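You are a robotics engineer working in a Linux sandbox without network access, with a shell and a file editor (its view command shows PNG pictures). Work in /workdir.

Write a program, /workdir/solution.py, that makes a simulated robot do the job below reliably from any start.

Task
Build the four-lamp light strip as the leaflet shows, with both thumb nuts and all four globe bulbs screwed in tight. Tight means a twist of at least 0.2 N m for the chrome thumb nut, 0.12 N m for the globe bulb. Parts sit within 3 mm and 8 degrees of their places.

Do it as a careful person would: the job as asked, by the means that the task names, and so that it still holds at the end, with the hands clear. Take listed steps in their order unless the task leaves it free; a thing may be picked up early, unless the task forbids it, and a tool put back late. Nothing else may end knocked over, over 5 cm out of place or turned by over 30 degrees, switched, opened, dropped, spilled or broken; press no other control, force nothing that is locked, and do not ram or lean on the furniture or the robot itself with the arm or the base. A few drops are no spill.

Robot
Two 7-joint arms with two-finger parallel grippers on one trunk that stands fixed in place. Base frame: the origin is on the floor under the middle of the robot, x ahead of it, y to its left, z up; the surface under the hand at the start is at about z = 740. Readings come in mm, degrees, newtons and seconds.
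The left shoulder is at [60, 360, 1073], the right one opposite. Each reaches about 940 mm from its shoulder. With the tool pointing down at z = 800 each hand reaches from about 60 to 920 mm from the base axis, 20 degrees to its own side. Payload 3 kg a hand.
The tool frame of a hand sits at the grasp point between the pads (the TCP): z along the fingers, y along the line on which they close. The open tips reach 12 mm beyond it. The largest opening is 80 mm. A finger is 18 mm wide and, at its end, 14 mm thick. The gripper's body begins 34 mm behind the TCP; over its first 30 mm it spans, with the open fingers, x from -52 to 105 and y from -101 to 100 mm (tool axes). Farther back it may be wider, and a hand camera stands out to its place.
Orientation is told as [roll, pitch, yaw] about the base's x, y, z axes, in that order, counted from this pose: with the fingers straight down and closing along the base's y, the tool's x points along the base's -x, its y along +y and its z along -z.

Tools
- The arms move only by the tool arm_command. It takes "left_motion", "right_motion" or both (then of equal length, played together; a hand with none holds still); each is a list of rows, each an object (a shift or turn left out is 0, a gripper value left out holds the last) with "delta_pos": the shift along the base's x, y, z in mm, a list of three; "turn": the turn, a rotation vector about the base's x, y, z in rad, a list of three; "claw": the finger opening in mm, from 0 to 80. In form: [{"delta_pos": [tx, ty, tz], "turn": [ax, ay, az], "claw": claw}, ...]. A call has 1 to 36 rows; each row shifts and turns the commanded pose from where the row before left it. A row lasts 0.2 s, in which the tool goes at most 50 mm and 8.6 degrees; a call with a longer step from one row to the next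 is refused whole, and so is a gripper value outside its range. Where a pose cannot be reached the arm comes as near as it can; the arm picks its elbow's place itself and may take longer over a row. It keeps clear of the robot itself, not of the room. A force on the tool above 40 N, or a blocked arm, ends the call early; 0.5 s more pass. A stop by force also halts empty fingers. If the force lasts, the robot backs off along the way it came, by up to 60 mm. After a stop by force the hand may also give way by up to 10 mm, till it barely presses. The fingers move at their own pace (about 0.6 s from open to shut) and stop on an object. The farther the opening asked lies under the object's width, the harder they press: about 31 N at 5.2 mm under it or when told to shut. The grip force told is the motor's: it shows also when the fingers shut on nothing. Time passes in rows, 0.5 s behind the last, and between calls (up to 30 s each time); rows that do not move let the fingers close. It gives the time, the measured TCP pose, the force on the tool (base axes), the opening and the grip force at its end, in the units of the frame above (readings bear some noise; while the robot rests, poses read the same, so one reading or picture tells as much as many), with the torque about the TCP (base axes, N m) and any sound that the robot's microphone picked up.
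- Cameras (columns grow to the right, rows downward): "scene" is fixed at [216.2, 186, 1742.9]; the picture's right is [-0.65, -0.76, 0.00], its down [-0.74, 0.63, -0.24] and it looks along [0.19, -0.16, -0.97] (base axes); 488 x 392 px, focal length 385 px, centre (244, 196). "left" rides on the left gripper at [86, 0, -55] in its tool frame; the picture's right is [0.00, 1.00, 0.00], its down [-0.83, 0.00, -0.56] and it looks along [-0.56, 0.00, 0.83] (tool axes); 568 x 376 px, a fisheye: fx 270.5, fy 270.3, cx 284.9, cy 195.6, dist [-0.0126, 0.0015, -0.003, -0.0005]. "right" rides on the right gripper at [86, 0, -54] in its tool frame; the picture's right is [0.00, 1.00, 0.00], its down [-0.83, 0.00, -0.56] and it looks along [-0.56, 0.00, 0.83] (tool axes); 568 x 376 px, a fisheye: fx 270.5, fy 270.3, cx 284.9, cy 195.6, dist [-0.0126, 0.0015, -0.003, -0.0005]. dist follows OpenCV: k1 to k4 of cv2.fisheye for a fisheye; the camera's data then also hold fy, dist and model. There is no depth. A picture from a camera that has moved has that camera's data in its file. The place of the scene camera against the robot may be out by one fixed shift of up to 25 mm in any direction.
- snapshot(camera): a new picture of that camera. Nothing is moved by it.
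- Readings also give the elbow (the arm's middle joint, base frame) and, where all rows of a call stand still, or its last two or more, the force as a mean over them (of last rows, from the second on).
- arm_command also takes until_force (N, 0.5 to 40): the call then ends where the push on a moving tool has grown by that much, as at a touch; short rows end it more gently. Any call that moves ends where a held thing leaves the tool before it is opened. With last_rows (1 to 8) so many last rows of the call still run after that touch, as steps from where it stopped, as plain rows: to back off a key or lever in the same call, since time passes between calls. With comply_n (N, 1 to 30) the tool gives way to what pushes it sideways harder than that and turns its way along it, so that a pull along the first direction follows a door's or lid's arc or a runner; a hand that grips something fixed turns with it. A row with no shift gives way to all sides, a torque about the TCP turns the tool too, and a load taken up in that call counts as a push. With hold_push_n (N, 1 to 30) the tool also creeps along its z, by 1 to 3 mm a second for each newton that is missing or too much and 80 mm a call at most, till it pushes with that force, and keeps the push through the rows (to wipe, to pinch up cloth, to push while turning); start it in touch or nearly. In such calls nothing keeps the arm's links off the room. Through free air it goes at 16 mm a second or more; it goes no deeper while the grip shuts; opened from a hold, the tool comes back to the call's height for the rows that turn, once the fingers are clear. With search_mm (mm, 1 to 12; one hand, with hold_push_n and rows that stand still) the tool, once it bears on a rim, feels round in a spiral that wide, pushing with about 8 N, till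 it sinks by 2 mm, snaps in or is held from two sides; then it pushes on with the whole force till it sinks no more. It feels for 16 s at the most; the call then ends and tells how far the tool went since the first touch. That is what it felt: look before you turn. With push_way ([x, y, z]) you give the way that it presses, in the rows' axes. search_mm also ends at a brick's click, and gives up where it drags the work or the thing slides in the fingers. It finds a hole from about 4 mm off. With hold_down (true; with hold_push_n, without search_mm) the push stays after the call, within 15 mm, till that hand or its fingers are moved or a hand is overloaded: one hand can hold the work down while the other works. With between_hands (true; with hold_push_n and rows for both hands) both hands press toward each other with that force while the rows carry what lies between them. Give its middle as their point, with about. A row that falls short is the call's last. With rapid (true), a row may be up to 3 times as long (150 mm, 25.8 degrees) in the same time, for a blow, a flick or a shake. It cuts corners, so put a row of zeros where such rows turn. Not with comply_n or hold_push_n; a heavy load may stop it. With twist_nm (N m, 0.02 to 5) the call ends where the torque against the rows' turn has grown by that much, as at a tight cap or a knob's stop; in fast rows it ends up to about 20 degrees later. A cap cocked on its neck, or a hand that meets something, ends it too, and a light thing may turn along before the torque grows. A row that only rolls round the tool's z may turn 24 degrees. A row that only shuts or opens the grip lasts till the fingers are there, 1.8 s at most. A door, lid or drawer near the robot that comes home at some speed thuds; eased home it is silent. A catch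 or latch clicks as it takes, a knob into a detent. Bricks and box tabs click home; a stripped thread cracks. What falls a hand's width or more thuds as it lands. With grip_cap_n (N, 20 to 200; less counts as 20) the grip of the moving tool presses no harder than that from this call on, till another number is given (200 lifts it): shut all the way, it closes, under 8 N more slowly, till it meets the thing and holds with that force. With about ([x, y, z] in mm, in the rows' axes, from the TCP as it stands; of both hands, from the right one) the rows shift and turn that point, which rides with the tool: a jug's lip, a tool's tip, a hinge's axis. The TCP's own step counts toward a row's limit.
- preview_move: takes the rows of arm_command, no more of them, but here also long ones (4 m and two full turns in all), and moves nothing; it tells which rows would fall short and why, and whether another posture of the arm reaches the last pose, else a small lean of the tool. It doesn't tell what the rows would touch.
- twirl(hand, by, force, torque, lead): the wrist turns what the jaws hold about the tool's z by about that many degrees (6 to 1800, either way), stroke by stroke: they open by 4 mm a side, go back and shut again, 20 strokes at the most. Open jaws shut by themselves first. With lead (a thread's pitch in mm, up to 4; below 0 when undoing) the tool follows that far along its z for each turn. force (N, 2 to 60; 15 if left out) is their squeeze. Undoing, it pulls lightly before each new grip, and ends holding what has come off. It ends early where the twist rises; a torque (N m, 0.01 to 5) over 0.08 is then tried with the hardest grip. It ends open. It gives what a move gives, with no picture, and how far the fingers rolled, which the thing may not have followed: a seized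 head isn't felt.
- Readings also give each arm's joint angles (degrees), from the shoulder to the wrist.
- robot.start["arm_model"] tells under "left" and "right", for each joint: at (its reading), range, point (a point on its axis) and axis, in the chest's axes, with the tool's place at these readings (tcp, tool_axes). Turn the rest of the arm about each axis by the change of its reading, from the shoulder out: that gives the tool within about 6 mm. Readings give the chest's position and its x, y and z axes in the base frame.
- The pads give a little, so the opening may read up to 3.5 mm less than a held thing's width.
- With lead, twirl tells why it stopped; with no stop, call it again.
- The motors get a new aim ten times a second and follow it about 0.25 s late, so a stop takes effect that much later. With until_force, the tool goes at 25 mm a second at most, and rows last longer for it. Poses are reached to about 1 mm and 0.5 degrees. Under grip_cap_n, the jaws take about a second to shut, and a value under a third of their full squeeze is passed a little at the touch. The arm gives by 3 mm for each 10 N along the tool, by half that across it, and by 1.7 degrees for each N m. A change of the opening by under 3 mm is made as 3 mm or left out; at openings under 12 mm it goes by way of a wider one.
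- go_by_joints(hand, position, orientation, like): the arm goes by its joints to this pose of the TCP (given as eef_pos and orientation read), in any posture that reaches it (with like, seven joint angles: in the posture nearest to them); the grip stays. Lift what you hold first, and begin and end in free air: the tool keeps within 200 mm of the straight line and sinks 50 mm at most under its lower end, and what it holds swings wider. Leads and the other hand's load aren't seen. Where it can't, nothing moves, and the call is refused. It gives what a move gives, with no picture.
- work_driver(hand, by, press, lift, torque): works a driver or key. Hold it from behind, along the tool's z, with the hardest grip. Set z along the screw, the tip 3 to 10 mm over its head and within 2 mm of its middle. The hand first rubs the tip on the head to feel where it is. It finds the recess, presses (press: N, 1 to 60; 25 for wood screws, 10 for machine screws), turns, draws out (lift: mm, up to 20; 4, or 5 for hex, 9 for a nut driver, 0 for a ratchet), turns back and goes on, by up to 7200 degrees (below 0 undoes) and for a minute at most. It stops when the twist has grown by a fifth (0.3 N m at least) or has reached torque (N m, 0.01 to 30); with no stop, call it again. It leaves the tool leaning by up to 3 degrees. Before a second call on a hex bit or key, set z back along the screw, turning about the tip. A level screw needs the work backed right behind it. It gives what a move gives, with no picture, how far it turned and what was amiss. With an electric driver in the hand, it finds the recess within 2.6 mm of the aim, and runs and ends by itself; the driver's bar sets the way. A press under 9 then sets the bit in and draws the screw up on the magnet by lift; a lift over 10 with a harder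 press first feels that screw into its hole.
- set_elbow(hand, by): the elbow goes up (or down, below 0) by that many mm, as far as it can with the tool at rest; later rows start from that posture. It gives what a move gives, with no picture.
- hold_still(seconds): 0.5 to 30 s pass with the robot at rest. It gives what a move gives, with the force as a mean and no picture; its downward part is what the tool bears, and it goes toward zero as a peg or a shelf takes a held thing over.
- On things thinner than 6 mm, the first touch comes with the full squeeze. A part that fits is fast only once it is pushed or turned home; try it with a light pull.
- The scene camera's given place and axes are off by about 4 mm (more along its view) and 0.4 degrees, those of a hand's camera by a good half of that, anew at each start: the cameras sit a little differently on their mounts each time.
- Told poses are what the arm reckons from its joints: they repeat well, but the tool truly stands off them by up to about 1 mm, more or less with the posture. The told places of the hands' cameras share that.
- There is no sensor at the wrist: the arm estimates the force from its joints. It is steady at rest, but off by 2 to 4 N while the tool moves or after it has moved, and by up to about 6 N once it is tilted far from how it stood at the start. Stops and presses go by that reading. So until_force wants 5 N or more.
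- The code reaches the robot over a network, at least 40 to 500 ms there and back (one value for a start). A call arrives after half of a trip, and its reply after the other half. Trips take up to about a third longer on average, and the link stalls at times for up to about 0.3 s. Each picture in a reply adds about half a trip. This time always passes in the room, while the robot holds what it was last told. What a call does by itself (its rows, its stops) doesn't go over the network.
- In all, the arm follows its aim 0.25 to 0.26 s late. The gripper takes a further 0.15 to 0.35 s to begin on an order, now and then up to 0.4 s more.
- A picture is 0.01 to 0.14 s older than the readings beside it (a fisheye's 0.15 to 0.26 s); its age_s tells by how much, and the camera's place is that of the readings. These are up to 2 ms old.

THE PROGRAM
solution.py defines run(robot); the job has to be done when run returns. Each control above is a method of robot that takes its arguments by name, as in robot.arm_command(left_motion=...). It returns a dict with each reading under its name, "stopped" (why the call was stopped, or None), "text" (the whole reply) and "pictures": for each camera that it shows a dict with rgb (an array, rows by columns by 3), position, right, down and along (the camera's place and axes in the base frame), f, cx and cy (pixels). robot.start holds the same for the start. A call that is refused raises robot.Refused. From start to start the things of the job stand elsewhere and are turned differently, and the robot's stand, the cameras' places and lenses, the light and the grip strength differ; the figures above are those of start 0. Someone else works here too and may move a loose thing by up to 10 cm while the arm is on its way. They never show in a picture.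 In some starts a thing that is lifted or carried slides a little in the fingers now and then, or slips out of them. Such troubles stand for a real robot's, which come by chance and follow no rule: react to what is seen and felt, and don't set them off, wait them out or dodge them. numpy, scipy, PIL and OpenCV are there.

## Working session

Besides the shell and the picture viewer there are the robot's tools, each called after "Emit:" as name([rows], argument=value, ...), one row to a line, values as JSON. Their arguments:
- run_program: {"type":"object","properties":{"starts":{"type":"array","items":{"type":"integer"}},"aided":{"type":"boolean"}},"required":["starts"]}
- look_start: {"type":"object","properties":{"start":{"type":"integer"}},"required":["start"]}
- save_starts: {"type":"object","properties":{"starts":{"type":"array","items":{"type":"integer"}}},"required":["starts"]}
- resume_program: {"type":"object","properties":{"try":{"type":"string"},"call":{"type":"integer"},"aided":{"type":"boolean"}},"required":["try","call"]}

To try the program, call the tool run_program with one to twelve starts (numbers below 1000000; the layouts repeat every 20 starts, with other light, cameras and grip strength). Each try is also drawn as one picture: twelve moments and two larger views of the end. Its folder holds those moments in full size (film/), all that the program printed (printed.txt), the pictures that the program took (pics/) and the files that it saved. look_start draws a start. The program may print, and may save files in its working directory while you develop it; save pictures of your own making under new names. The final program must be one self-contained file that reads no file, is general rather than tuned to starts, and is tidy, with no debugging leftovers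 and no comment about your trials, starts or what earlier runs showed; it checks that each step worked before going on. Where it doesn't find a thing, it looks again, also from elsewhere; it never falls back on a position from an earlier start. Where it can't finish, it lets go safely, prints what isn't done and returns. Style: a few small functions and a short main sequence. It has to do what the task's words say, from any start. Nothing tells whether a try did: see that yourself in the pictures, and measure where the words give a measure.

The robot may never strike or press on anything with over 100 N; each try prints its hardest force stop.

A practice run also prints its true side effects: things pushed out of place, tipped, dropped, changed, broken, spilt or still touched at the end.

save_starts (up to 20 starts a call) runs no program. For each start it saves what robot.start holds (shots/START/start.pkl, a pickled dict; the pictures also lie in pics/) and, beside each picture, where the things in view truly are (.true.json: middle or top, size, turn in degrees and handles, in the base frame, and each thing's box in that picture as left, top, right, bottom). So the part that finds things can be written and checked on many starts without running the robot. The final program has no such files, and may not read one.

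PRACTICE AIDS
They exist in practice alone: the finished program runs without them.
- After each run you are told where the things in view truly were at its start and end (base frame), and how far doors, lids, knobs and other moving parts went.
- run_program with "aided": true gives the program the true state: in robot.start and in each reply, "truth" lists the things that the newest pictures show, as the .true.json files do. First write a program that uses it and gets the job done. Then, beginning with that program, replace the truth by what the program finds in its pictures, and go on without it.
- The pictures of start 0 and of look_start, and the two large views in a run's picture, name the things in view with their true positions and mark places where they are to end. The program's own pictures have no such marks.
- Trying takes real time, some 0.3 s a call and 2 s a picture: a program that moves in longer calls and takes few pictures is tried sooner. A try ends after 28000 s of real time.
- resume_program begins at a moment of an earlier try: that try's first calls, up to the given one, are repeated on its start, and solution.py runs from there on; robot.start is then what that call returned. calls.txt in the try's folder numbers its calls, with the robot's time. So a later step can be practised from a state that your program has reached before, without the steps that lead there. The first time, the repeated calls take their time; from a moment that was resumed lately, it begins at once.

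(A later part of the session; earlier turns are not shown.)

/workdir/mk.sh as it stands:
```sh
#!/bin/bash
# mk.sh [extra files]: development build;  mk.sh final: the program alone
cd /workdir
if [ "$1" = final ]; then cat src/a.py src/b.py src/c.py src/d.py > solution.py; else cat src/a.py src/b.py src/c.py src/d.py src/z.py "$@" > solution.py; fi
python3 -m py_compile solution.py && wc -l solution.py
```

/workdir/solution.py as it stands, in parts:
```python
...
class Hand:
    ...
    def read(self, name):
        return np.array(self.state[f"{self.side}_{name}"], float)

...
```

```bash
cd /workdir; cat src/c.py
```

```text
# ---------------------------------------------------------------- the arm

ELBOW_IN = [0, 15, 38, 124, -12, 44, 30]  # joint angles from which the hand also gets close to the shoulder


class Slipped(Exception):
    """The held part, which is the argument, has left the fingers."""


class Hand:
    """One hand. pos and angles (yaw, pitch, roll) are its commanded pose; the yaw is counted without wrapping."""

    def __init__(self, robot, side):
        self.robot, self.side, self.state = robot, side, robot.start
        self.pos, self.angles = self.read("eef_pos"), self.read("orientation")[::-1]

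    def read(self, name):
        return np.array(self.state[f"{self.side}_{name}"], float)

    @property
    def tool(self):
        return Thing(None, self.read("eef_pos"), turned(*self.read("orientation")[::-1]) @ DOWN)

    def send(self, rows, **guard):
        self.state = self.robot.arm_command(**{f"{self.side}_motion": rows}, **guard)
        return not self.state["stopped"] and "out of reach" not in self.state["text"]

    def rows(self, pos, angles, pace, turn=7):
        count = int(max(1, np.ceil(np.linalg.norm(pos - self.pos) / pace),
                        np.ceil(np.linalg.norm(angles - self.angles) / turn)))
        axes = [turned(*a) for a in np.linspace(self.angles, angles, count + 1)]
        return [{"delta_pos": ((pos - self.pos) / count).tolist(),
                 "turn": Rotation.from_matrix(after @ before.T).as_rotvec().tolist()}
                for before, after in zip(axes, axes[1:])]

    def move(self, pos, angles=None, pace=30, claw=None, rest=0, **guard):
        """Goes straight to a pose at pace mm a row. Tells whether it got there without being stopped."""
        pos, angles = np.array(pos, float), self.angles if angles is None else np.array(angles, float)
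        rows = self.rows(pos, angles, pace) + [{}] * rest
        if claw is not None:
            rows[0]["claw"] = float(claw)
        wrist = self.read("joint angles")[6]
        if all(self.send(rows[i:i + 36], **guard) for i in range(0, len(rows), 36)):
            self.pos, self.angles = pos, angles
            if np.linalg.norm(self.read("eef_pos") - pos) > 6:  # the arm fell short, unreported
                self.trust_readings(1)
            return True
        if guard:
            self.pos[2] = self.read("eef_pos")[2]  # guarded moves go straight down
        else:
            self.angles = self.angles + [self.read("joint angles")[6] - wrist, 0, 0]
            self.trust_readings(1)
        return False

    def trust_readings(self, share):
        """Draws the commanded pose that we reckon with toward the measured one."""
        self.pos = self.pos + share * (self.read("eef_pos") - self.pos)
        self.angles = self.angles + share * wrap(self.read("orientation")[::-1] - self.angles)

    def grip(self, opening):
        """Drives the fingers to an opening, and again if a jolt has halted them."""
        for _ in range(3):
            if self.send([{"claw": float(opening)}]):
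                break
            self.trust_readings(1)

    def turn_exactly(self, yaw):
        """Sets the yaw finely. The wrist leaves out small steps, so it goes there by a detour."""
        for _ in range(4):
            miss = wrap(yaw - self.read("orientation")[2])
            if abs(miss) < 0.12:
                break
            angles = self.angles + [miss, 0, 0]
            self.move(self.pos, angles + [2, 0, 0])
            self.move(self.pos, angles, rest=1)

    def wobble_down(self, depth):
        """Sinks slowly while swaying to all sides, so that rims that meet slip past each other."""
        beats = np.arange(2 * int(depth) + 1)
        sway = 1.2 * np.sin(beats * np.pi / 2) * np.exp(1j * beats * np.pi / 5)
        steps = np.diff(np.c_[sway.real, sway.imag, -beats / 2], axis=0)
        if self.send([{"delta_pos": step.tolist()} for step in steps], until_force=14):
            self.pos = self.pos + steps.sum(0)
        else:
            self.pos = self.read("eef_pos")

    def twirl(self, thread):
        """Screws on for a while. Tells how far the fingers rolled, and whether the twist was reached."""
        wrist = self.read("joint angles")[6]
        self.state = self.robot.twirl(hand=self.side, by=1800, force=15, torque=thread.torque, lead=thread.lead)
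        self.angles = self.angles + [self.read("joint angles")[6] - wrist, 0, 0]
        self.trust_readings(1)
        return self.state["fingers rolled"], "torque asked for" in self.state["text"]

    def reaches(self, pos, angles):
        """Whether the arm gets from here to a pose, with some turn of the wrist to spare."""
        rows = self.rows(pos, angles + [8 * np.sign(angles[0] + 100), 0, 0], 100, 30)
        return "every row is in reach" in self.robot.preview_move(**{f"{self.side}_motion": rows})["text"]


class Bench:
    """The working hand and all that is known of the things. grasp is the held part's place in the tool's frame."""

    def __init__(self, robot):
        self.robot, self.hand = robot, Hand(robot, "left")
        self.mount = Thing(None, np.zeros(3))
        self.things, self.fixtures, self.loose, self.overviews = [], [], [], []
        self.pan = self.board = self.cover_spot = self.held = self.grasp = self.width = None
        self.spare_spot = np.full(3, np.inf)
        self.board_z = TABLE_Z + BOARD_THICKNESS

    def others(self, *things):
        return [other for other in self.things if other not in things]

    def hold(self, part):
        """Notes a part as gripped. The jaws have centred it, and squared all but a globe."""
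        tool, height = self.hand.tool, BULB.grip if part.kind is BULB else part.kind.height / 2
        axes = tool.seeing(part).axes
        if part.kind is not BULB:
            square = axes[:, 2] * ([1, 0, 1] if abs(axes[1, 2]) < 0.7 else [0, 1, 0])
            axes = Rotation.align_vectors([square], [axes[:, 2]])[0].as_matrix() @ axes
        self.grasp = Thing(part.kind, tool.local(part.world(height * UP)) * [1, 0, 1] - height * axes[:, 2], axes)
        self.held, self.width = part, self.hand.read("opening")

    def move(self, *pose, **how):
        """Moves the hand, and the held part with it."""
        arrived = self.hand.move(*pose, **how)
        if self.held:
            carried = self.hand.tool.carrying(self.grasp)
            self.held.pos, self.held.axes = carried.pos, carried.axes
            if self.hand.read("opening") < self.width - 6 or "left the tool" in self.hand.state["text"]:
                part, self.held = self.held, None
                part.pos[2] = self.board_z
                raise Slipped(part)
        if not arrived and "until_force" not in how:
            raise Failure("the arm was stopped on its way")
        return arrived

    def lower(self, z):
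        """Goes down to a height, but no farther than to a touch."""
        return self.move([*self.hand.pos[:2], z], pace=3, until_force=7)

    def look(self):
        """A picture; the hand has to be at rest."""
        picture = self.robot.snapshot(camera="left")["pictures"]["left"]
        return View(picture, self.hand.tool, float(self.hand.read("opening")), self.mount)

    def look_closely(self):
        """A picture, with everything that rests on the board brought in line with it."""
        view = self.look()
        follow(view, self.others(self.held), self.things)
        return view

    def clearance(self, pos, angles, opening, *parts, with_held=False):
        """The room between the hand at a pose and everything but some parts."""
        tool, things = Thing(None, pos, turned(*angles) @ DOWN), self.others(*parts) + self.fixtures
        things += [self.board] if pos[2] < self.board_z + 12 else []
        points = np.vstack([np.empty((0, 3))] + [thing.world(thing.kind.skin) for thing in things])
        points = points[np.linalg.norm(points - pos, axis=1) < 280]
        gaps = [gap(solid, tool.local(points)) for solid in hand_solids(opening)]
        if with_held and self.held:
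            local = tool.carrying(self.grasp).local(points)
            gaps += [gap(solid, local) - 4 for solid in self.held.kind.solids]
        return np.concatenate(gaps).min(initial=100)

    def travel(self, pos, angles, claw=None):
        """Goes up, across and down to a pose, no higher than the things on the way call for, and comes to rest."""
        hand, pos = self.hand, np.array(pos, float)
        opening = max(claw or 0, hand.read("opening"))
        count = 2 + int(np.linalg.norm(pos - hand.pos) / 15 + np.linalg.norm(angles - hand.angles) / 10)
        path = list(zip(np.linspace(hand.pos, pos, count), np.linspace(hand.angles, angles, count)))
        z = max(hand.pos[2], pos[2])
        while any(self.clearance([*p[:2], z], a, opening, self.held, with_held=True) < 11 for p, a in path):
            z += 4
        if z > hand.pos[2] + 1:
            self.move([*hand.pos[:2], z], pace=10 if self.held else 30)
        pace = 20 if self.held else 40
        if z > pos[2] + 1:
            self.move([*pos[:2], z], angles, pace, claw)
            self.move(pos, pace=pace / 2, rest=3)
        else:
            self.move(pos, angles, pace, claw, rest=3)
        hand.trust_readings(1 if np.linalg.norm(hand.read("eef_pos") - hand.pos) > 1.2 else 0.4)

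    def unwind(self):
        """Swings the elbow back if it has wound outward, or round toward the ends of the shoulder's joints."""
        hand, (first, _, third, *_) = self.hand, self.hand.read("joint angles")
        if abs(first) > 75 or not 5 < third < 75:
            self.travel(self.pan.pos + [60, 0, 200], np.zeros(3))
            with suppress(self.robot.Refused):
                hand.state = self.robot.go_by_joints(hand=hand.side, position=hand.pos.tolist(),
                                                     orientation=[0, 0, 0], like=ELBOW_IN)
                hand.trust_readings(1)

    def look_from(self, pos, yaw, pitch):
        """A picture from a pose, or from as near to it as the arm reaches."""
        pos, angles = np.array(pos, float), np.array([yaw, pitch, 0.0])
        for _ in range(5):
            if self.hand.reaches(pos, angles):
                break
            pos[:2] += ([450, 100] - pos[:2]) / 6
        self.travel(pos, angles, 80)
        return self.look()
```

```bash
cd /workdir; cat src/d.py
```

```text
# ---------------------------------------------------------------- finding the parts

SURE = 0.38  # the match that counts as having found a thing


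def survey(bench):
    """Finds the whole kit and calibrates the camera on it."""
    views = bench.overviews
    for viewpoints in ([(520, 0, 360, 22), (480, 200, 240, 15), (480, -100, 240, 15)],
                       [(420, 100, 400, 15), (560, 250, 300, 25), (560, -150, 300, 25)]):
        views[:] = [bench.look_from([x, y, TABLE_Z + z], 0, pitch) for x, y, z, pitch in viewpoints]
        found = []
        for kind, count in KIT.items():
            spots = lattice([500, 0, bench.board_z + kind.height / 2], [280, 450, 0], 2.5 + kind.radius / 80)
            matches = search(views[1:2] if kind.radius > 100 else views, kind, found, spots, postures(kind), count)
            found += [thing for score, thing in matches if score > SURE]
        if len(found) == sum(KIT.values()):
            break
    else:
        raise Failure("some parts of the kit can't be seen")
    bench.things, bench.pan, bench.loose = found, found[0], found[1:]
    level = np.median([thing.pos[2] for thing in found])
    for thing in found:
        thing.pos[2], thing.axes = level, turned(thing.yaw)
    views = views + [bench.look_from(bench.pan.pos + [x, 0, z], yaw, pitch) for x, z, yaw, pitch in (
        (15, 150, 0, 25), (-85, 130, 0, -15), (0, 130, 0, 0), (0, 130, -90, 0), (0, 150, -180, 0))]
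    calibrate(views, found, bench.mount, (6, 5, 4, 3, 2, 1.5, 1, 1))
    bench.board_z, side = bench.pan.pos[2], bench.pan.local(nearest(found, NUT, bench.pan.pos).pos)[1]
    bench.board = Thing(BOARD, bench.pan.pos, turned(bench.pan.yaw + 180 * (side < 0)))
    bench.cover_spot = Thing(COVER, found[1].pos, found[1].axes)
    bench.fixtures = [Thing(PEG, spacer.pos) for spacer in found if spacer.kind is SPACER]
    bench.fixtures += [Thing(RACK, (one.pos + other.pos) / 2, turned(bench.pan.yaw + 90))
                       for one, other in combinations(found, 2)
                       if one.kind is other.kind is BULB and np.linalg.norm(one.pos - other.pos) < 100]
    bench.fixtures.append(Thing(LEADS, bench.pan.pos, bench.pan.axes))


def nearest(things, kind, point):
    return min((thing for thing in things if thing.kind is kind), key=lambda t: np.linalg.norm(t.pos - point))


def find_again(bench, part):
    """Looks for a part that has moved or fallen, in ever wider circles. A faint match counts if it is seen twice."""
    kind, glimpses, known = part.kind, [], bench.others(part) + bench.fixtures
    around = np.r_[part.middle[:2], bench.board_z + 15 + kind.height / 2]
    for span, height, yaws in ((130, 130, (0, 0, -90)), (200, 190, (-45, -135, -180)), (420, 300, (0, 0, -90))):
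        middle = np.clip(around, [370, -220, 0], [520, 500, np.inf])
        views = [bench.look_from([*(middle + turned(yaw) @ [40, side * height / 2, 0])[:2], bench.board_z + height],
                                 yaw, 15) for yaw, side in zip(yaws, (1, -1, 0))]
        spots = lattice(around, [span, span, 32], 4 + kind.radius / 80)
        spots = spots[bench.board.local(spots)[:, 1] > LEAFLET_Y - kind.radius]
        score, match = search_anyhow(views, kind, known, spots, bench.board)
        twice = any(np.linalg.norm(match.middle - glimpse) < 8 for glimpse in glimpses)
        glimpses.append(match.middle)
        if score > SURE - 0.13 * twice:
            part.pos, part.axes = match.pos, match.axes
            if kind is BULB:
                inspect_bulb(bench, part)
            elif not part.fallen and np.radians(part.tilt) * kind.radius < 4:
                settle(bench, part)
            return
    raise Failure(f"a {kind.name} is lost")


def inspect_bulb(bench, bulb):
    """Finds out which way a bulb points: from the height of its globe, or by looking under it from three sides."""
    above, others = np.r_[bulb.grasp_point[:2], bench.board_z + 130], bench.others(bulb)
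    views = [bench.look_from(above + turned(yaw) @ [-85, 0, 0], yaw, 0) for yaw in (-90, -25, 40)]
    globe = Thing(GLOBE, bulb.grasp_point - BULB.grip * UP)
    refine(views, globe, others, [3, 3, 3, 0, 0, 0])
    stands = abs(globe.pos[2] - bench.board_z) < 2.5
    bulb.axes = LEVEL if stands else bulb_axes(views, globe, others + bench.fixtures)
    bulb.pos = globe.pos + BULB.grip * (UP - bulb.axes[:, 2])


def settle(bench, part):
    """Puts an upright part level, and on the board or the table if it is that near to one."""
    part.pos, part.axes = part.middle - part.kind.height / 2 * UP, turned(part.yaw)
    for ground in (bench.board_z, bench.board_z - BOARD_THICKNESS):
        if abs(part.pos[2] - ground) < 2.5:
            part.pos[2] = ground


def measure(bench, view, part):
    """Measures a resting part in a close picture. Tells whether it is there."""
    others, turns = bench.others(part), part.kind.period or part.fallen
    seen = Thing(part.kind, part.pos, part.axes)
    refine([view], seen, others, [1, 1, 0, 0, 0, 3 * bool(turns)])
    if evidence([view], seen, others)[0] < SURE + 0.1:
        snap(view, seen, others, [10, 10, 0], (0, -4, 4, -8, 8) if turns else (0,))
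        refine([view], seen, others, [2, 2, 0, 0, 0, 3 * bool(turns)])
    if evidence([view], seen, others)[0] < SURE - (0.14 if part.fallen else 0.08):
        return False
    part.pos, part.axes = seen.pos, seen.axes
    return True


def gone(bench, view, part):
    """Whether a picture shows plainly that a part has left its place."""
    others = bench.others(part)
    match, share = evidence([view], part, others)
    return share > 0.8 and match < 0.2 and not measure(bench, view, Thing(part.kind, part.pos, part.axes))


# ---------------------------------------------------------------- picking and placing

NUDGES = [(0, 0), (0, 0), (0.7, 0), (-0.7, 0), (0, 0.7), (0, -0.7), (1.1, 1.1), (-1.1, -1.1), (1.1, -1.1),
          (-1.1, 1.1), (2, 0), (-2, 0), (0, 2), (0, -2)]


def wrist_allows(pose):
    return -190 < pose[1][0] < 80


def handiest(bench, poses, part):
    """The index of the hand pose (pos, angles, opening) in reach with the best room for the hand and the wrist."""
    def merit(i):
        room, yaw = bench.clearance(*poses[i], part), poses[i][1][0]
        if part.fallen and not bench.held:
            return min(room, 2) - i / 50
        swing = abs(yaw - bench.hand.angles[0]) * part.kind.radius * bool(bench.held)
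        return min(room, 5) + min(room, 12) / 10 - abs(yaw) / 120 - swing / 20000
    for i in sorted(range(len(poses)), key=merit, reverse=True):
        if wrist_allows(poses[i]) and bench.hand.reaches(poses[i][0] + 10 * UP, poses[i][1]):
            return i
    raise Failure(f"a {part.kind.name} is out of reach")


def grasp_poses(bench, part):
    """The ways to take a part: from above, but a bulb that was laid out for it from behind its globe."""
    kind = part.kind
    if not part.fallen:
        yaws = [wrap(part.yaw + 70, 180) - 70] if kind is COVER else range(-180, 46, 15)
        return [(part.grasp_point, np.array([yaw, 0.0, 0.0]), min(80, kind.width + 18)) for yaw in yaws]
    heading, heights = np.degrees(np.arctan2(part.axes[1, 2], part.axes[0, 2])), part.world(kind.skin)[:, 2]
    if kind is BULB and np.linalg.norm(part.middle - bench.spare_spot) < 70 and abs(heading) < 45:
        return [(part.grasp_point, np.array([heading, 57, 0]), kind.width + 18)]
    ways = [(turn, part.grasp_point, kind.width + 14) for turn in (180, 0)]  # best with its top toward the camera
    if kind is not BULB and part.tilt > 125:
        ways += [(turn, part.middle, kind.width + 14) for turn in range(0, 360, 30)]
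    elif kind is not BULB and part.tilt > 55:
        ways += [(turn, point, kind.width + 14) for point in (part.middle, part.pos) for turn in (180, 0)]
        ways += [(turn, part.middle, kind.height + 12) for turn in (90, -90)]
    lowest = [-np.inf, -np.inf, max(heights.min() + 13.5, heights.max() - 25)]
    return [(np.maximum(point, lowest) + turned(heading + turn) @ [0, aside, lift],
             np.array([wrap(heading + turn + 100) - 100, 0, 0]), opening)
            for lift in (0, 3) for turn, point, opening in ways for aside in (0, 4, -4)]


def first_to_take(bench, part):
    """The part itself if the fingers have room round it, or else a neighbour in their way (bulbs last: they roll)."""
    poses = list(filter(wrist_allows, grasp_poses(bench, part)))
    near = sorted((other for other in bench.loose if other is not part and other.kind is not COVER),
                  key=lambda other: np.linalg.norm(other.middle - part.middle))[:5]
    groups = [group for size in (1, 2, 3) for group in combinations(near, size)]
    enough = min(0.5, max(bench.clearance(*pose, part, *near) for pose in poses) - 3)
    for moved in [(part,), *sorted(groups, key=lambda group: sum(other.kind is BULB for other in group))]:
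        if any(bench.clearance(*pose, part, *moved) > enough for pose in poses):
            return moved[0]
    return part


def still_there(bench, view, part):
    """Measures a part in a picture, and looks for it and for any other loose part that has left its place."""
    missing = [] if measure(bench, view, part) else [part]
    missing += [other for other in bench.loose if other is not part and gone(bench, view, other)]
    for other in missing:
        find_again(bench, other)
    return not missing


def pick(bench, part):
    """Takes a part, looking twice on the way down. Tells whether it is in the fingers."""
    hand, kind, poses = bench.hand, part.kind, grasp_poses(bench, part)
    pos, angles, opening = poses[handiest(bench, poses, part)]
    top, offset = part.world(kind.skin)[:, 2].max(), pos - part.middle
    bench.travel([*pos[:2], top + 65], angles, opening)
    if not still_there(bench, bench.look_closely(), part):
        return False
    bench.move([*(part.middle + offset)[:2], top + 24], pace=10, rest=3)
    if not still_there(bench, bench.look(), part):
        return False
    bench.move([*(part.middle + offset)[:2], hand.pos[2]], squared(hand.angles, part))
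    blocked = not bench.lower(pos[2])
    if blocked:
        bench.move(hand.pos + 1.5 * UP)
    if hand.pos[2] < max(pos[2] + 10, top + 3):
        hand.grip(0)
        if hand.read("opening") > min(kind.width, kind.height) - 6:
            bench.hold(part)
            return True
        hand.grip(opening)
    if blocked:  # something stands under a fingertip: another turn of the hand is tried next
        bench.fixtures += [Thing(PEG, hand.tool.world([0, side * (opening / 2 + 7), 26])) for side in (1, -1)]
    find_again(bench, part)
    return False


def squared(angles, part):
    """The hand's angles, turned a little so that its pads lie flat on a part that calls for that."""
    way = part.axes[:, 2] if part.fallen else part.axes[:, 0]
    off = wrap(np.degrees(np.arctan2(way[1], way[0])) - angles[0], 90)
    return angles + [off * (part.kind is COVER or 10 < part.tilt <= 125), 0, 0]


def measure_grasp(bench, view, bumped):
    """Measures how the held part sits in the fingers: it may have slid down or aside, or tipped between the pads."""
    kind, others, frame = bench.held.kind, bench.others(bench.held), turned(bench.hand.angles[0])
    slides = kind is COVER or (bumped and kind is not NUT)  # chrome shows too little of its outline for this
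    tips, spin = slides and kind is not BULB, 3 * bool(kind.period)
    known = view.tool.carrying(bench.grasp)
    refine([view], known, others, [0.3, 0.5, 3, 0.3, 2 if tips else 0.3, spin], frame)
    guesses = [view.tool.carrying(Thing(None, 9 * UP, turned(0, tip)).carrying(bench.grasp))
               for tip in (np.arange(-10, 11, 2.5) if tips else [0])]
    for guess in guesses:
        snap(view, guess, others, [6 * slides, 0, 11], frame=frame)
        refine([view], guess, others, [2 if slides else 0.3, 0.5, 3, 0.3, 2 if tips else 0.3, spin], frame)
    trust = 0.04 if bumped and slides else 0.1
    seen = max([known, *guesses], key=lambda guess: evidence([view], guess, others)[0] + trust * (guess is known))
    if kind is BULB and bumped:
        follow_cap(view, seen)
    bench.grasp = view.tool.seeing(seen)


def seat_of(bench, step, along, view=None):
    """Where a part is let into the strip (a screwed one goes deeper later), measured anew if a picture is given."""
    spot = bench.pan.world([along, 0, 0])
    guide = bench.pan if step.guide is PAN else nearest(bench.things, HOLDER, spot)
    seen = Thing(step.guide, guide.pos, guide.axes)
    if view:
        refine([view], seen, [bench.held] if step.guide is SOCKET else bench.others(guide), [0.5, 0.5, 0, 0, 0, 0])
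    spot = seen.world([along * (step.guide is PAN), 0, 0])
    height = step.foot + (step.thread.depth if step.thread else 0)
    return Thing(step.kind, [*spot[:2], bench.board_z + height], bench.pan.axes)


def sight_holder(bench, along):
    """Measures where a lampholder stands, for it has play in its pocket."""
    holder = nearest(bench.things, HOLDER, bench.pan.world([along, 0, 0]))
    bench.travel(holder.pos + 100 * UP, np.zeros(3))
    view, socket = bench.look_closely(), Thing(SOCKET, holder.pos)
    snap(view, socket, [], [3, 3, 0])
    refine([view], socket, [], [1, 1, 0, 0, 0, 0])
    holder.pos = socket.pos


def hand_pose(bench, pos, axes):
    """The pose of the hand that gives the held part a place."""
    tool_axes = axes @ bench.grasp.axes.T
    yaw, pitch, roll = Rotation.from_matrix(tool_axes @ DOWN).as_euler("xyz", degrees=True)[::-1]
    return pos - tool_axes @ bench.grasp.pos, np.array([wrap(yaw + 70) - 70, pitch, roll])


def askew(bench):
    """Whether the held part is too far out of line with the fingers to be set in."""
    return 180 - bench.grasp.tilt > (32 if bench.held.kind is BULB else 16)


def insert(bench, step, along):
    """Sets the held part on its seat, trying round the aim if it catches on a rim. Tells whether it went in."""
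    hand, part, seat = bench.hand, bench.held, seat_of(bench, step, along)
    hover = (bench.board_z + step.entry - seat.pos[2] + (40 if part.kind is BULB else 16)) * UP
    turns = [turned(turn) for turn in range(0, 360, part.kind.period or 15)]
    poses = [(*hand_pose(bench, seat.pos, turn @ seat.axes), part.kind.width + 11) for turn in turns]
    choice = handiest(bench, poses, part)
    bench.travel(poses[choice][0] + hover, poses[choice][1])
    for bumps, nudge in enumerate(NUDGES):
        view = bench.look_closely()
        measure_grasp(bench, view, bumps > 0)
        if askew(bench):
            break
        seat = seat_of(bench, step, along, view)
        pos, angles = hand_pose(bench, seat.pos + [*nudge, 0], turns[choice] @ seat.axes)
        bench.move(pos + hover, angles, pace=6, rest=1)
        if part.kind is COVER:
            hand.turn_exactly(angles[0])
            if bench.lower(pos[2] + 28):
                hand.wobble_down(16)
        for _ in range(2):
            bench.lower(pos[2] - 2.5)
            if hand.read("eef_pos")[2] < pos[2] + 2:
                return True
        bench.move([*hand.pos[:2], pos[2] + hover[2]], pace=8, rest=3)
    return False


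def let_go(bench):
    """Opens the fingers a little if they grip, and draws the hand up."""
    bench.held = None
    if bench.hand.read("finger_force") > 5:
        bench.hand.grip(min(80, bench.hand.read("opening") + 11))
    bench.move(bench.hand.pos + 55 * UP, pace=12, rest=3)


def pose_to_set_down(bench, spot, angles):
    """Where the hand puts the held part down on a spot, as gently as its bulk allows."""
    tool = Thing(None, [0, 0, 0], turned(*angles) @ DOWN)
    part = tool.carrying(bench.grasp)
    hand_low = min(tool.world(skin(solid, 200))[:, 2].min() for solid in hand_solids(0))
    bearing = GLOBE if part.kind is BULB else part.kind  # a bulb's neck gives way till the globe lies
    return spot - np.r_[part.middle[:2], min(part.world(bearing.skin)[:, 2].min() + 1, hand_low - 2)]


def free_spot(bench, angles):
    """A bare place on the table, beside the kit, where the hand can put the held part down and take it anew."""
    anew = angles - [90 * round(bench.grasp.axes[1, 2]), 0, 0]  # what is held by its ends is next taken across
    view = bench.overviews[1]
    clutter = np.abs(view.softened(1.5))
    spots = lattice([430, 440, bench.board_z - BOARD_THICKNESS], [60, 180, 0], 20)

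    def demerit(spot):
        remote = abs(spot[0] - 410) > 20 or spot[1] > 580
        return view.sample(clutter, lattice(spot + [60, 0, 0], [140, 135, 0], 5)).mean() + remote
    for spot in sorted(spots, key=demerit):
        pos = pose_to_set_down(bench, spot, angles)
        room = min(bench.clearance(pos, turn, 40, bench.held) for turn in (angles, anew))
        if room > 20 and bench.hand.reaches(pos, angles):
            return spot
    raise Failure(f"there is no room to put a {bench.held.kind.name} down")


def angles_to_set_down(bench):
    """The hand's angles that tip a fallen part upright, or else lay it out to be taken the right way round.

    The hand tips with its fingers toward the robot, which keeps the forearm high.
    """
    kind, (ahead, aside, down) = bench.held.kind, bench.grasp.axes[:, 2]
    bearing, held_at = np.degrees(np.arctan2(aside, ahead)), bench.grasp.local(np.zeros(3))[2]
    if kind is BULB:
        return np.array([wrap(bearing - 90) - 85, 0, 0] if askew(bench) else [0, 57, 0.0])
    if (abs(bearing) < 30 and held_at > kind.grip - 4) or down > 0.7:
        return np.array([15, np.clip(np.degrees(np.arccos(-down)) - kind.lean, 0, 72), 0])
    return np.array([bearing / 2 - 80, 0, 0])


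def set_aside(bench):
    """Puts the held part down to be taken anew: the cover where it first lay, any other on a free spot."""
    part = bench.held
    if part.kind is COVER:
        turn = part.yaw - wrap(part.yaw - bench.cover_spot.yaw, COVER.period)
        pos, angles = hand_pose(bench, bench.cover_spot.pos - UP, turned(turn))
    else:
        angles = angles_to_set_down(bench)
        bench.spare_spot = free_spot(bench, angles)
        pos = pose_to_set_down(bench, bench.spare_spot, angles)
    bench.travel(pos + 30 * UP, angles)
    bench.lower(pos[2])
    let_go(bench)
    find_again(bench, part)


def seated(part, seat):
    off = wrap(part.yaw - seat.yaw, part.kind.period) if part.kind.period else 0
    return np.linalg.norm(part.pos - seat.pos) < 2.8 and part.tilt < 8 and abs(off) < 6


def bring(bench, part, step, along):
    """One try at bringing a part to its seat. Afterwards its place is known, wherever it has got to."""
    bench.unwind()
    if step.guide is not PAN:
        sight_holder(bench, along)
    if not pick(bench, first_to_take(bench, part)):
        return
    if bench.held is not part or askew(bench) or not insert(bench, step, along):
        set_aside(bench)
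    elif step.thread:
        part.pos, part.axes = seat_of(bench, step, along).pos, LEVEL
    else:
        let_go(bench)
        part.pos[2], part.axes = bench.board_z + step.foot, turned(part.yaw)
        if not (measure(bench, bench.look_closely(), part) and seated(part, seat_of(bench, step, along))):
            find_again(bench, part)


def place(bench, step, along):
    """Puts a part on its seat, finding it again whenever it is moved, slips or falls."""
    part = nearest(bench.loose, step.kind, seat_of(bench, step, along).pos)
    for _ in range(20):
        try:
            bring(bench, part, step, along)
        except Slipped as slip:
            find_again(bench, *slip.args)
        if seated(part, seat_of(bench, step, along)):
            bench.loose.remove(part)
            return part
    raise Failure(f"a {part.kind.name} doesn't go into its place")


# ---------------------------------------------------------------- screwing

def nip_up(hand):
    """Turns a nut on with the hardest grip. Tells whether the pads rode over its corners, which takes 0.3 N m."""
    hand.grip(0)
    openings = []
    for _ in range(14):
        hand.move(hand.pos, hand.angles - [8, 0, 0])
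        openings.append(hand.read("opening"))
    hand.grip(NUT.width + 13)
    return np.ptp(openings[-6:]) > 0.7


def screw_in(bench, part, thread):
    """Screws a seated part down until it has made its turns and is tight."""
    hand, upright = bench.hand, np.array([-60.0, 0, 0])
    in_line = np.linalg.norm(hand.read("eef_pos") - part.grasp_point) < 3.5 and np.hypot(*hand.angles[1:]) < 3
    if not (bench.held and in_line):
        let_go(bench)
        bench.travel(part.grasp_point + 50 * UP, upright, part.kind.width + 14)
        if not bench.lower(part.grasp_point[2]):
            raise Failure(f"the fingers can't get round a {part.kind.name}")
    bench.held, start, share = None, part.pos, 0
    for _ in range(7):
        rolled, twisted = hand.twirl(thread)
        share += rolled / 360 * thread.lead / thread.depth
        part.pos = start - min(share, 1) * thread.depth * UP
        bench.move(part.grasp_point, upright if part.kind is NUT else hand.angles * [1, 0, 0])
        if twisted and share > 0.9 and (part.kind is not NUT or nip_up(hand)):
            let_go(bench)
            return
    raise Failure(f"a {part.kind.name} doesn't come tight")


# ---------------------------------------------------------------- the job

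def clear_away(bench):
    """Puts down what is held, and lifts the hand clear of the work."""
    try:
        if bench.held in bench.loose:
            set_aside(bench)
        let_go(bench)
    except (Failure, Slipped):
        bench.hand.grip(min(80, bench.hand.read("opening") + 11))
    bench.hand.move([*bench.hand.pos[:2], bench.board_z + 260])


def run(robot):
    bench, to_do = Bench(robot), [(step, along) for step in STEPS for along in step.places]
    try:
        Hand(robot, "right").move([320, -580, TABLE_Z + 340])
        survey(bench)
        while to_do:
            step, along = to_do[0]
            part = place(bench, step, along)
            if step.thread:
                screw_in(bench, part, step.thread)
            to_do.pop(0)
    except (Failure, robot.Refused) as trouble:
        print(f"Stopped: {trouble}. Not fitted:", ", ".join(step.kind.name for step, _ in to_do))
    clear_away(bench)
```

```bash
cd /workdir; ./mk.sh final; awk 'length>120{print FILENAME": "FNR}' solution.py; python3 - <<'E'
import ast,re
src=open('solution.py').read()
t=ast.parse(src)
names=set()
for n in ast.walk(t):
    if isinstance(n,(ast.FunctionDef,ast.ClassDef)): names.add(n.name)
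for n in t.body:
    if isinstance(n,ast.Assign):
        for x in n.targets:
            if isinstance(x,ast.Name): names.add(x.id)
    if isinstance(n,(ast.Import,ast.ImportFrom)):
        for a in n.names: names.add(a.asname or a.name)
for nm in sorted(names):
    if len(re.findall(r'\b'+nm+r'\b',src))<2: print('unused',nm)
E
grep -n -i -E "open\(|pickle|truth|start [0-9]|trial|debug" solution.py; cp solution.py final_056.py
```

```text
1178 solution.py
```

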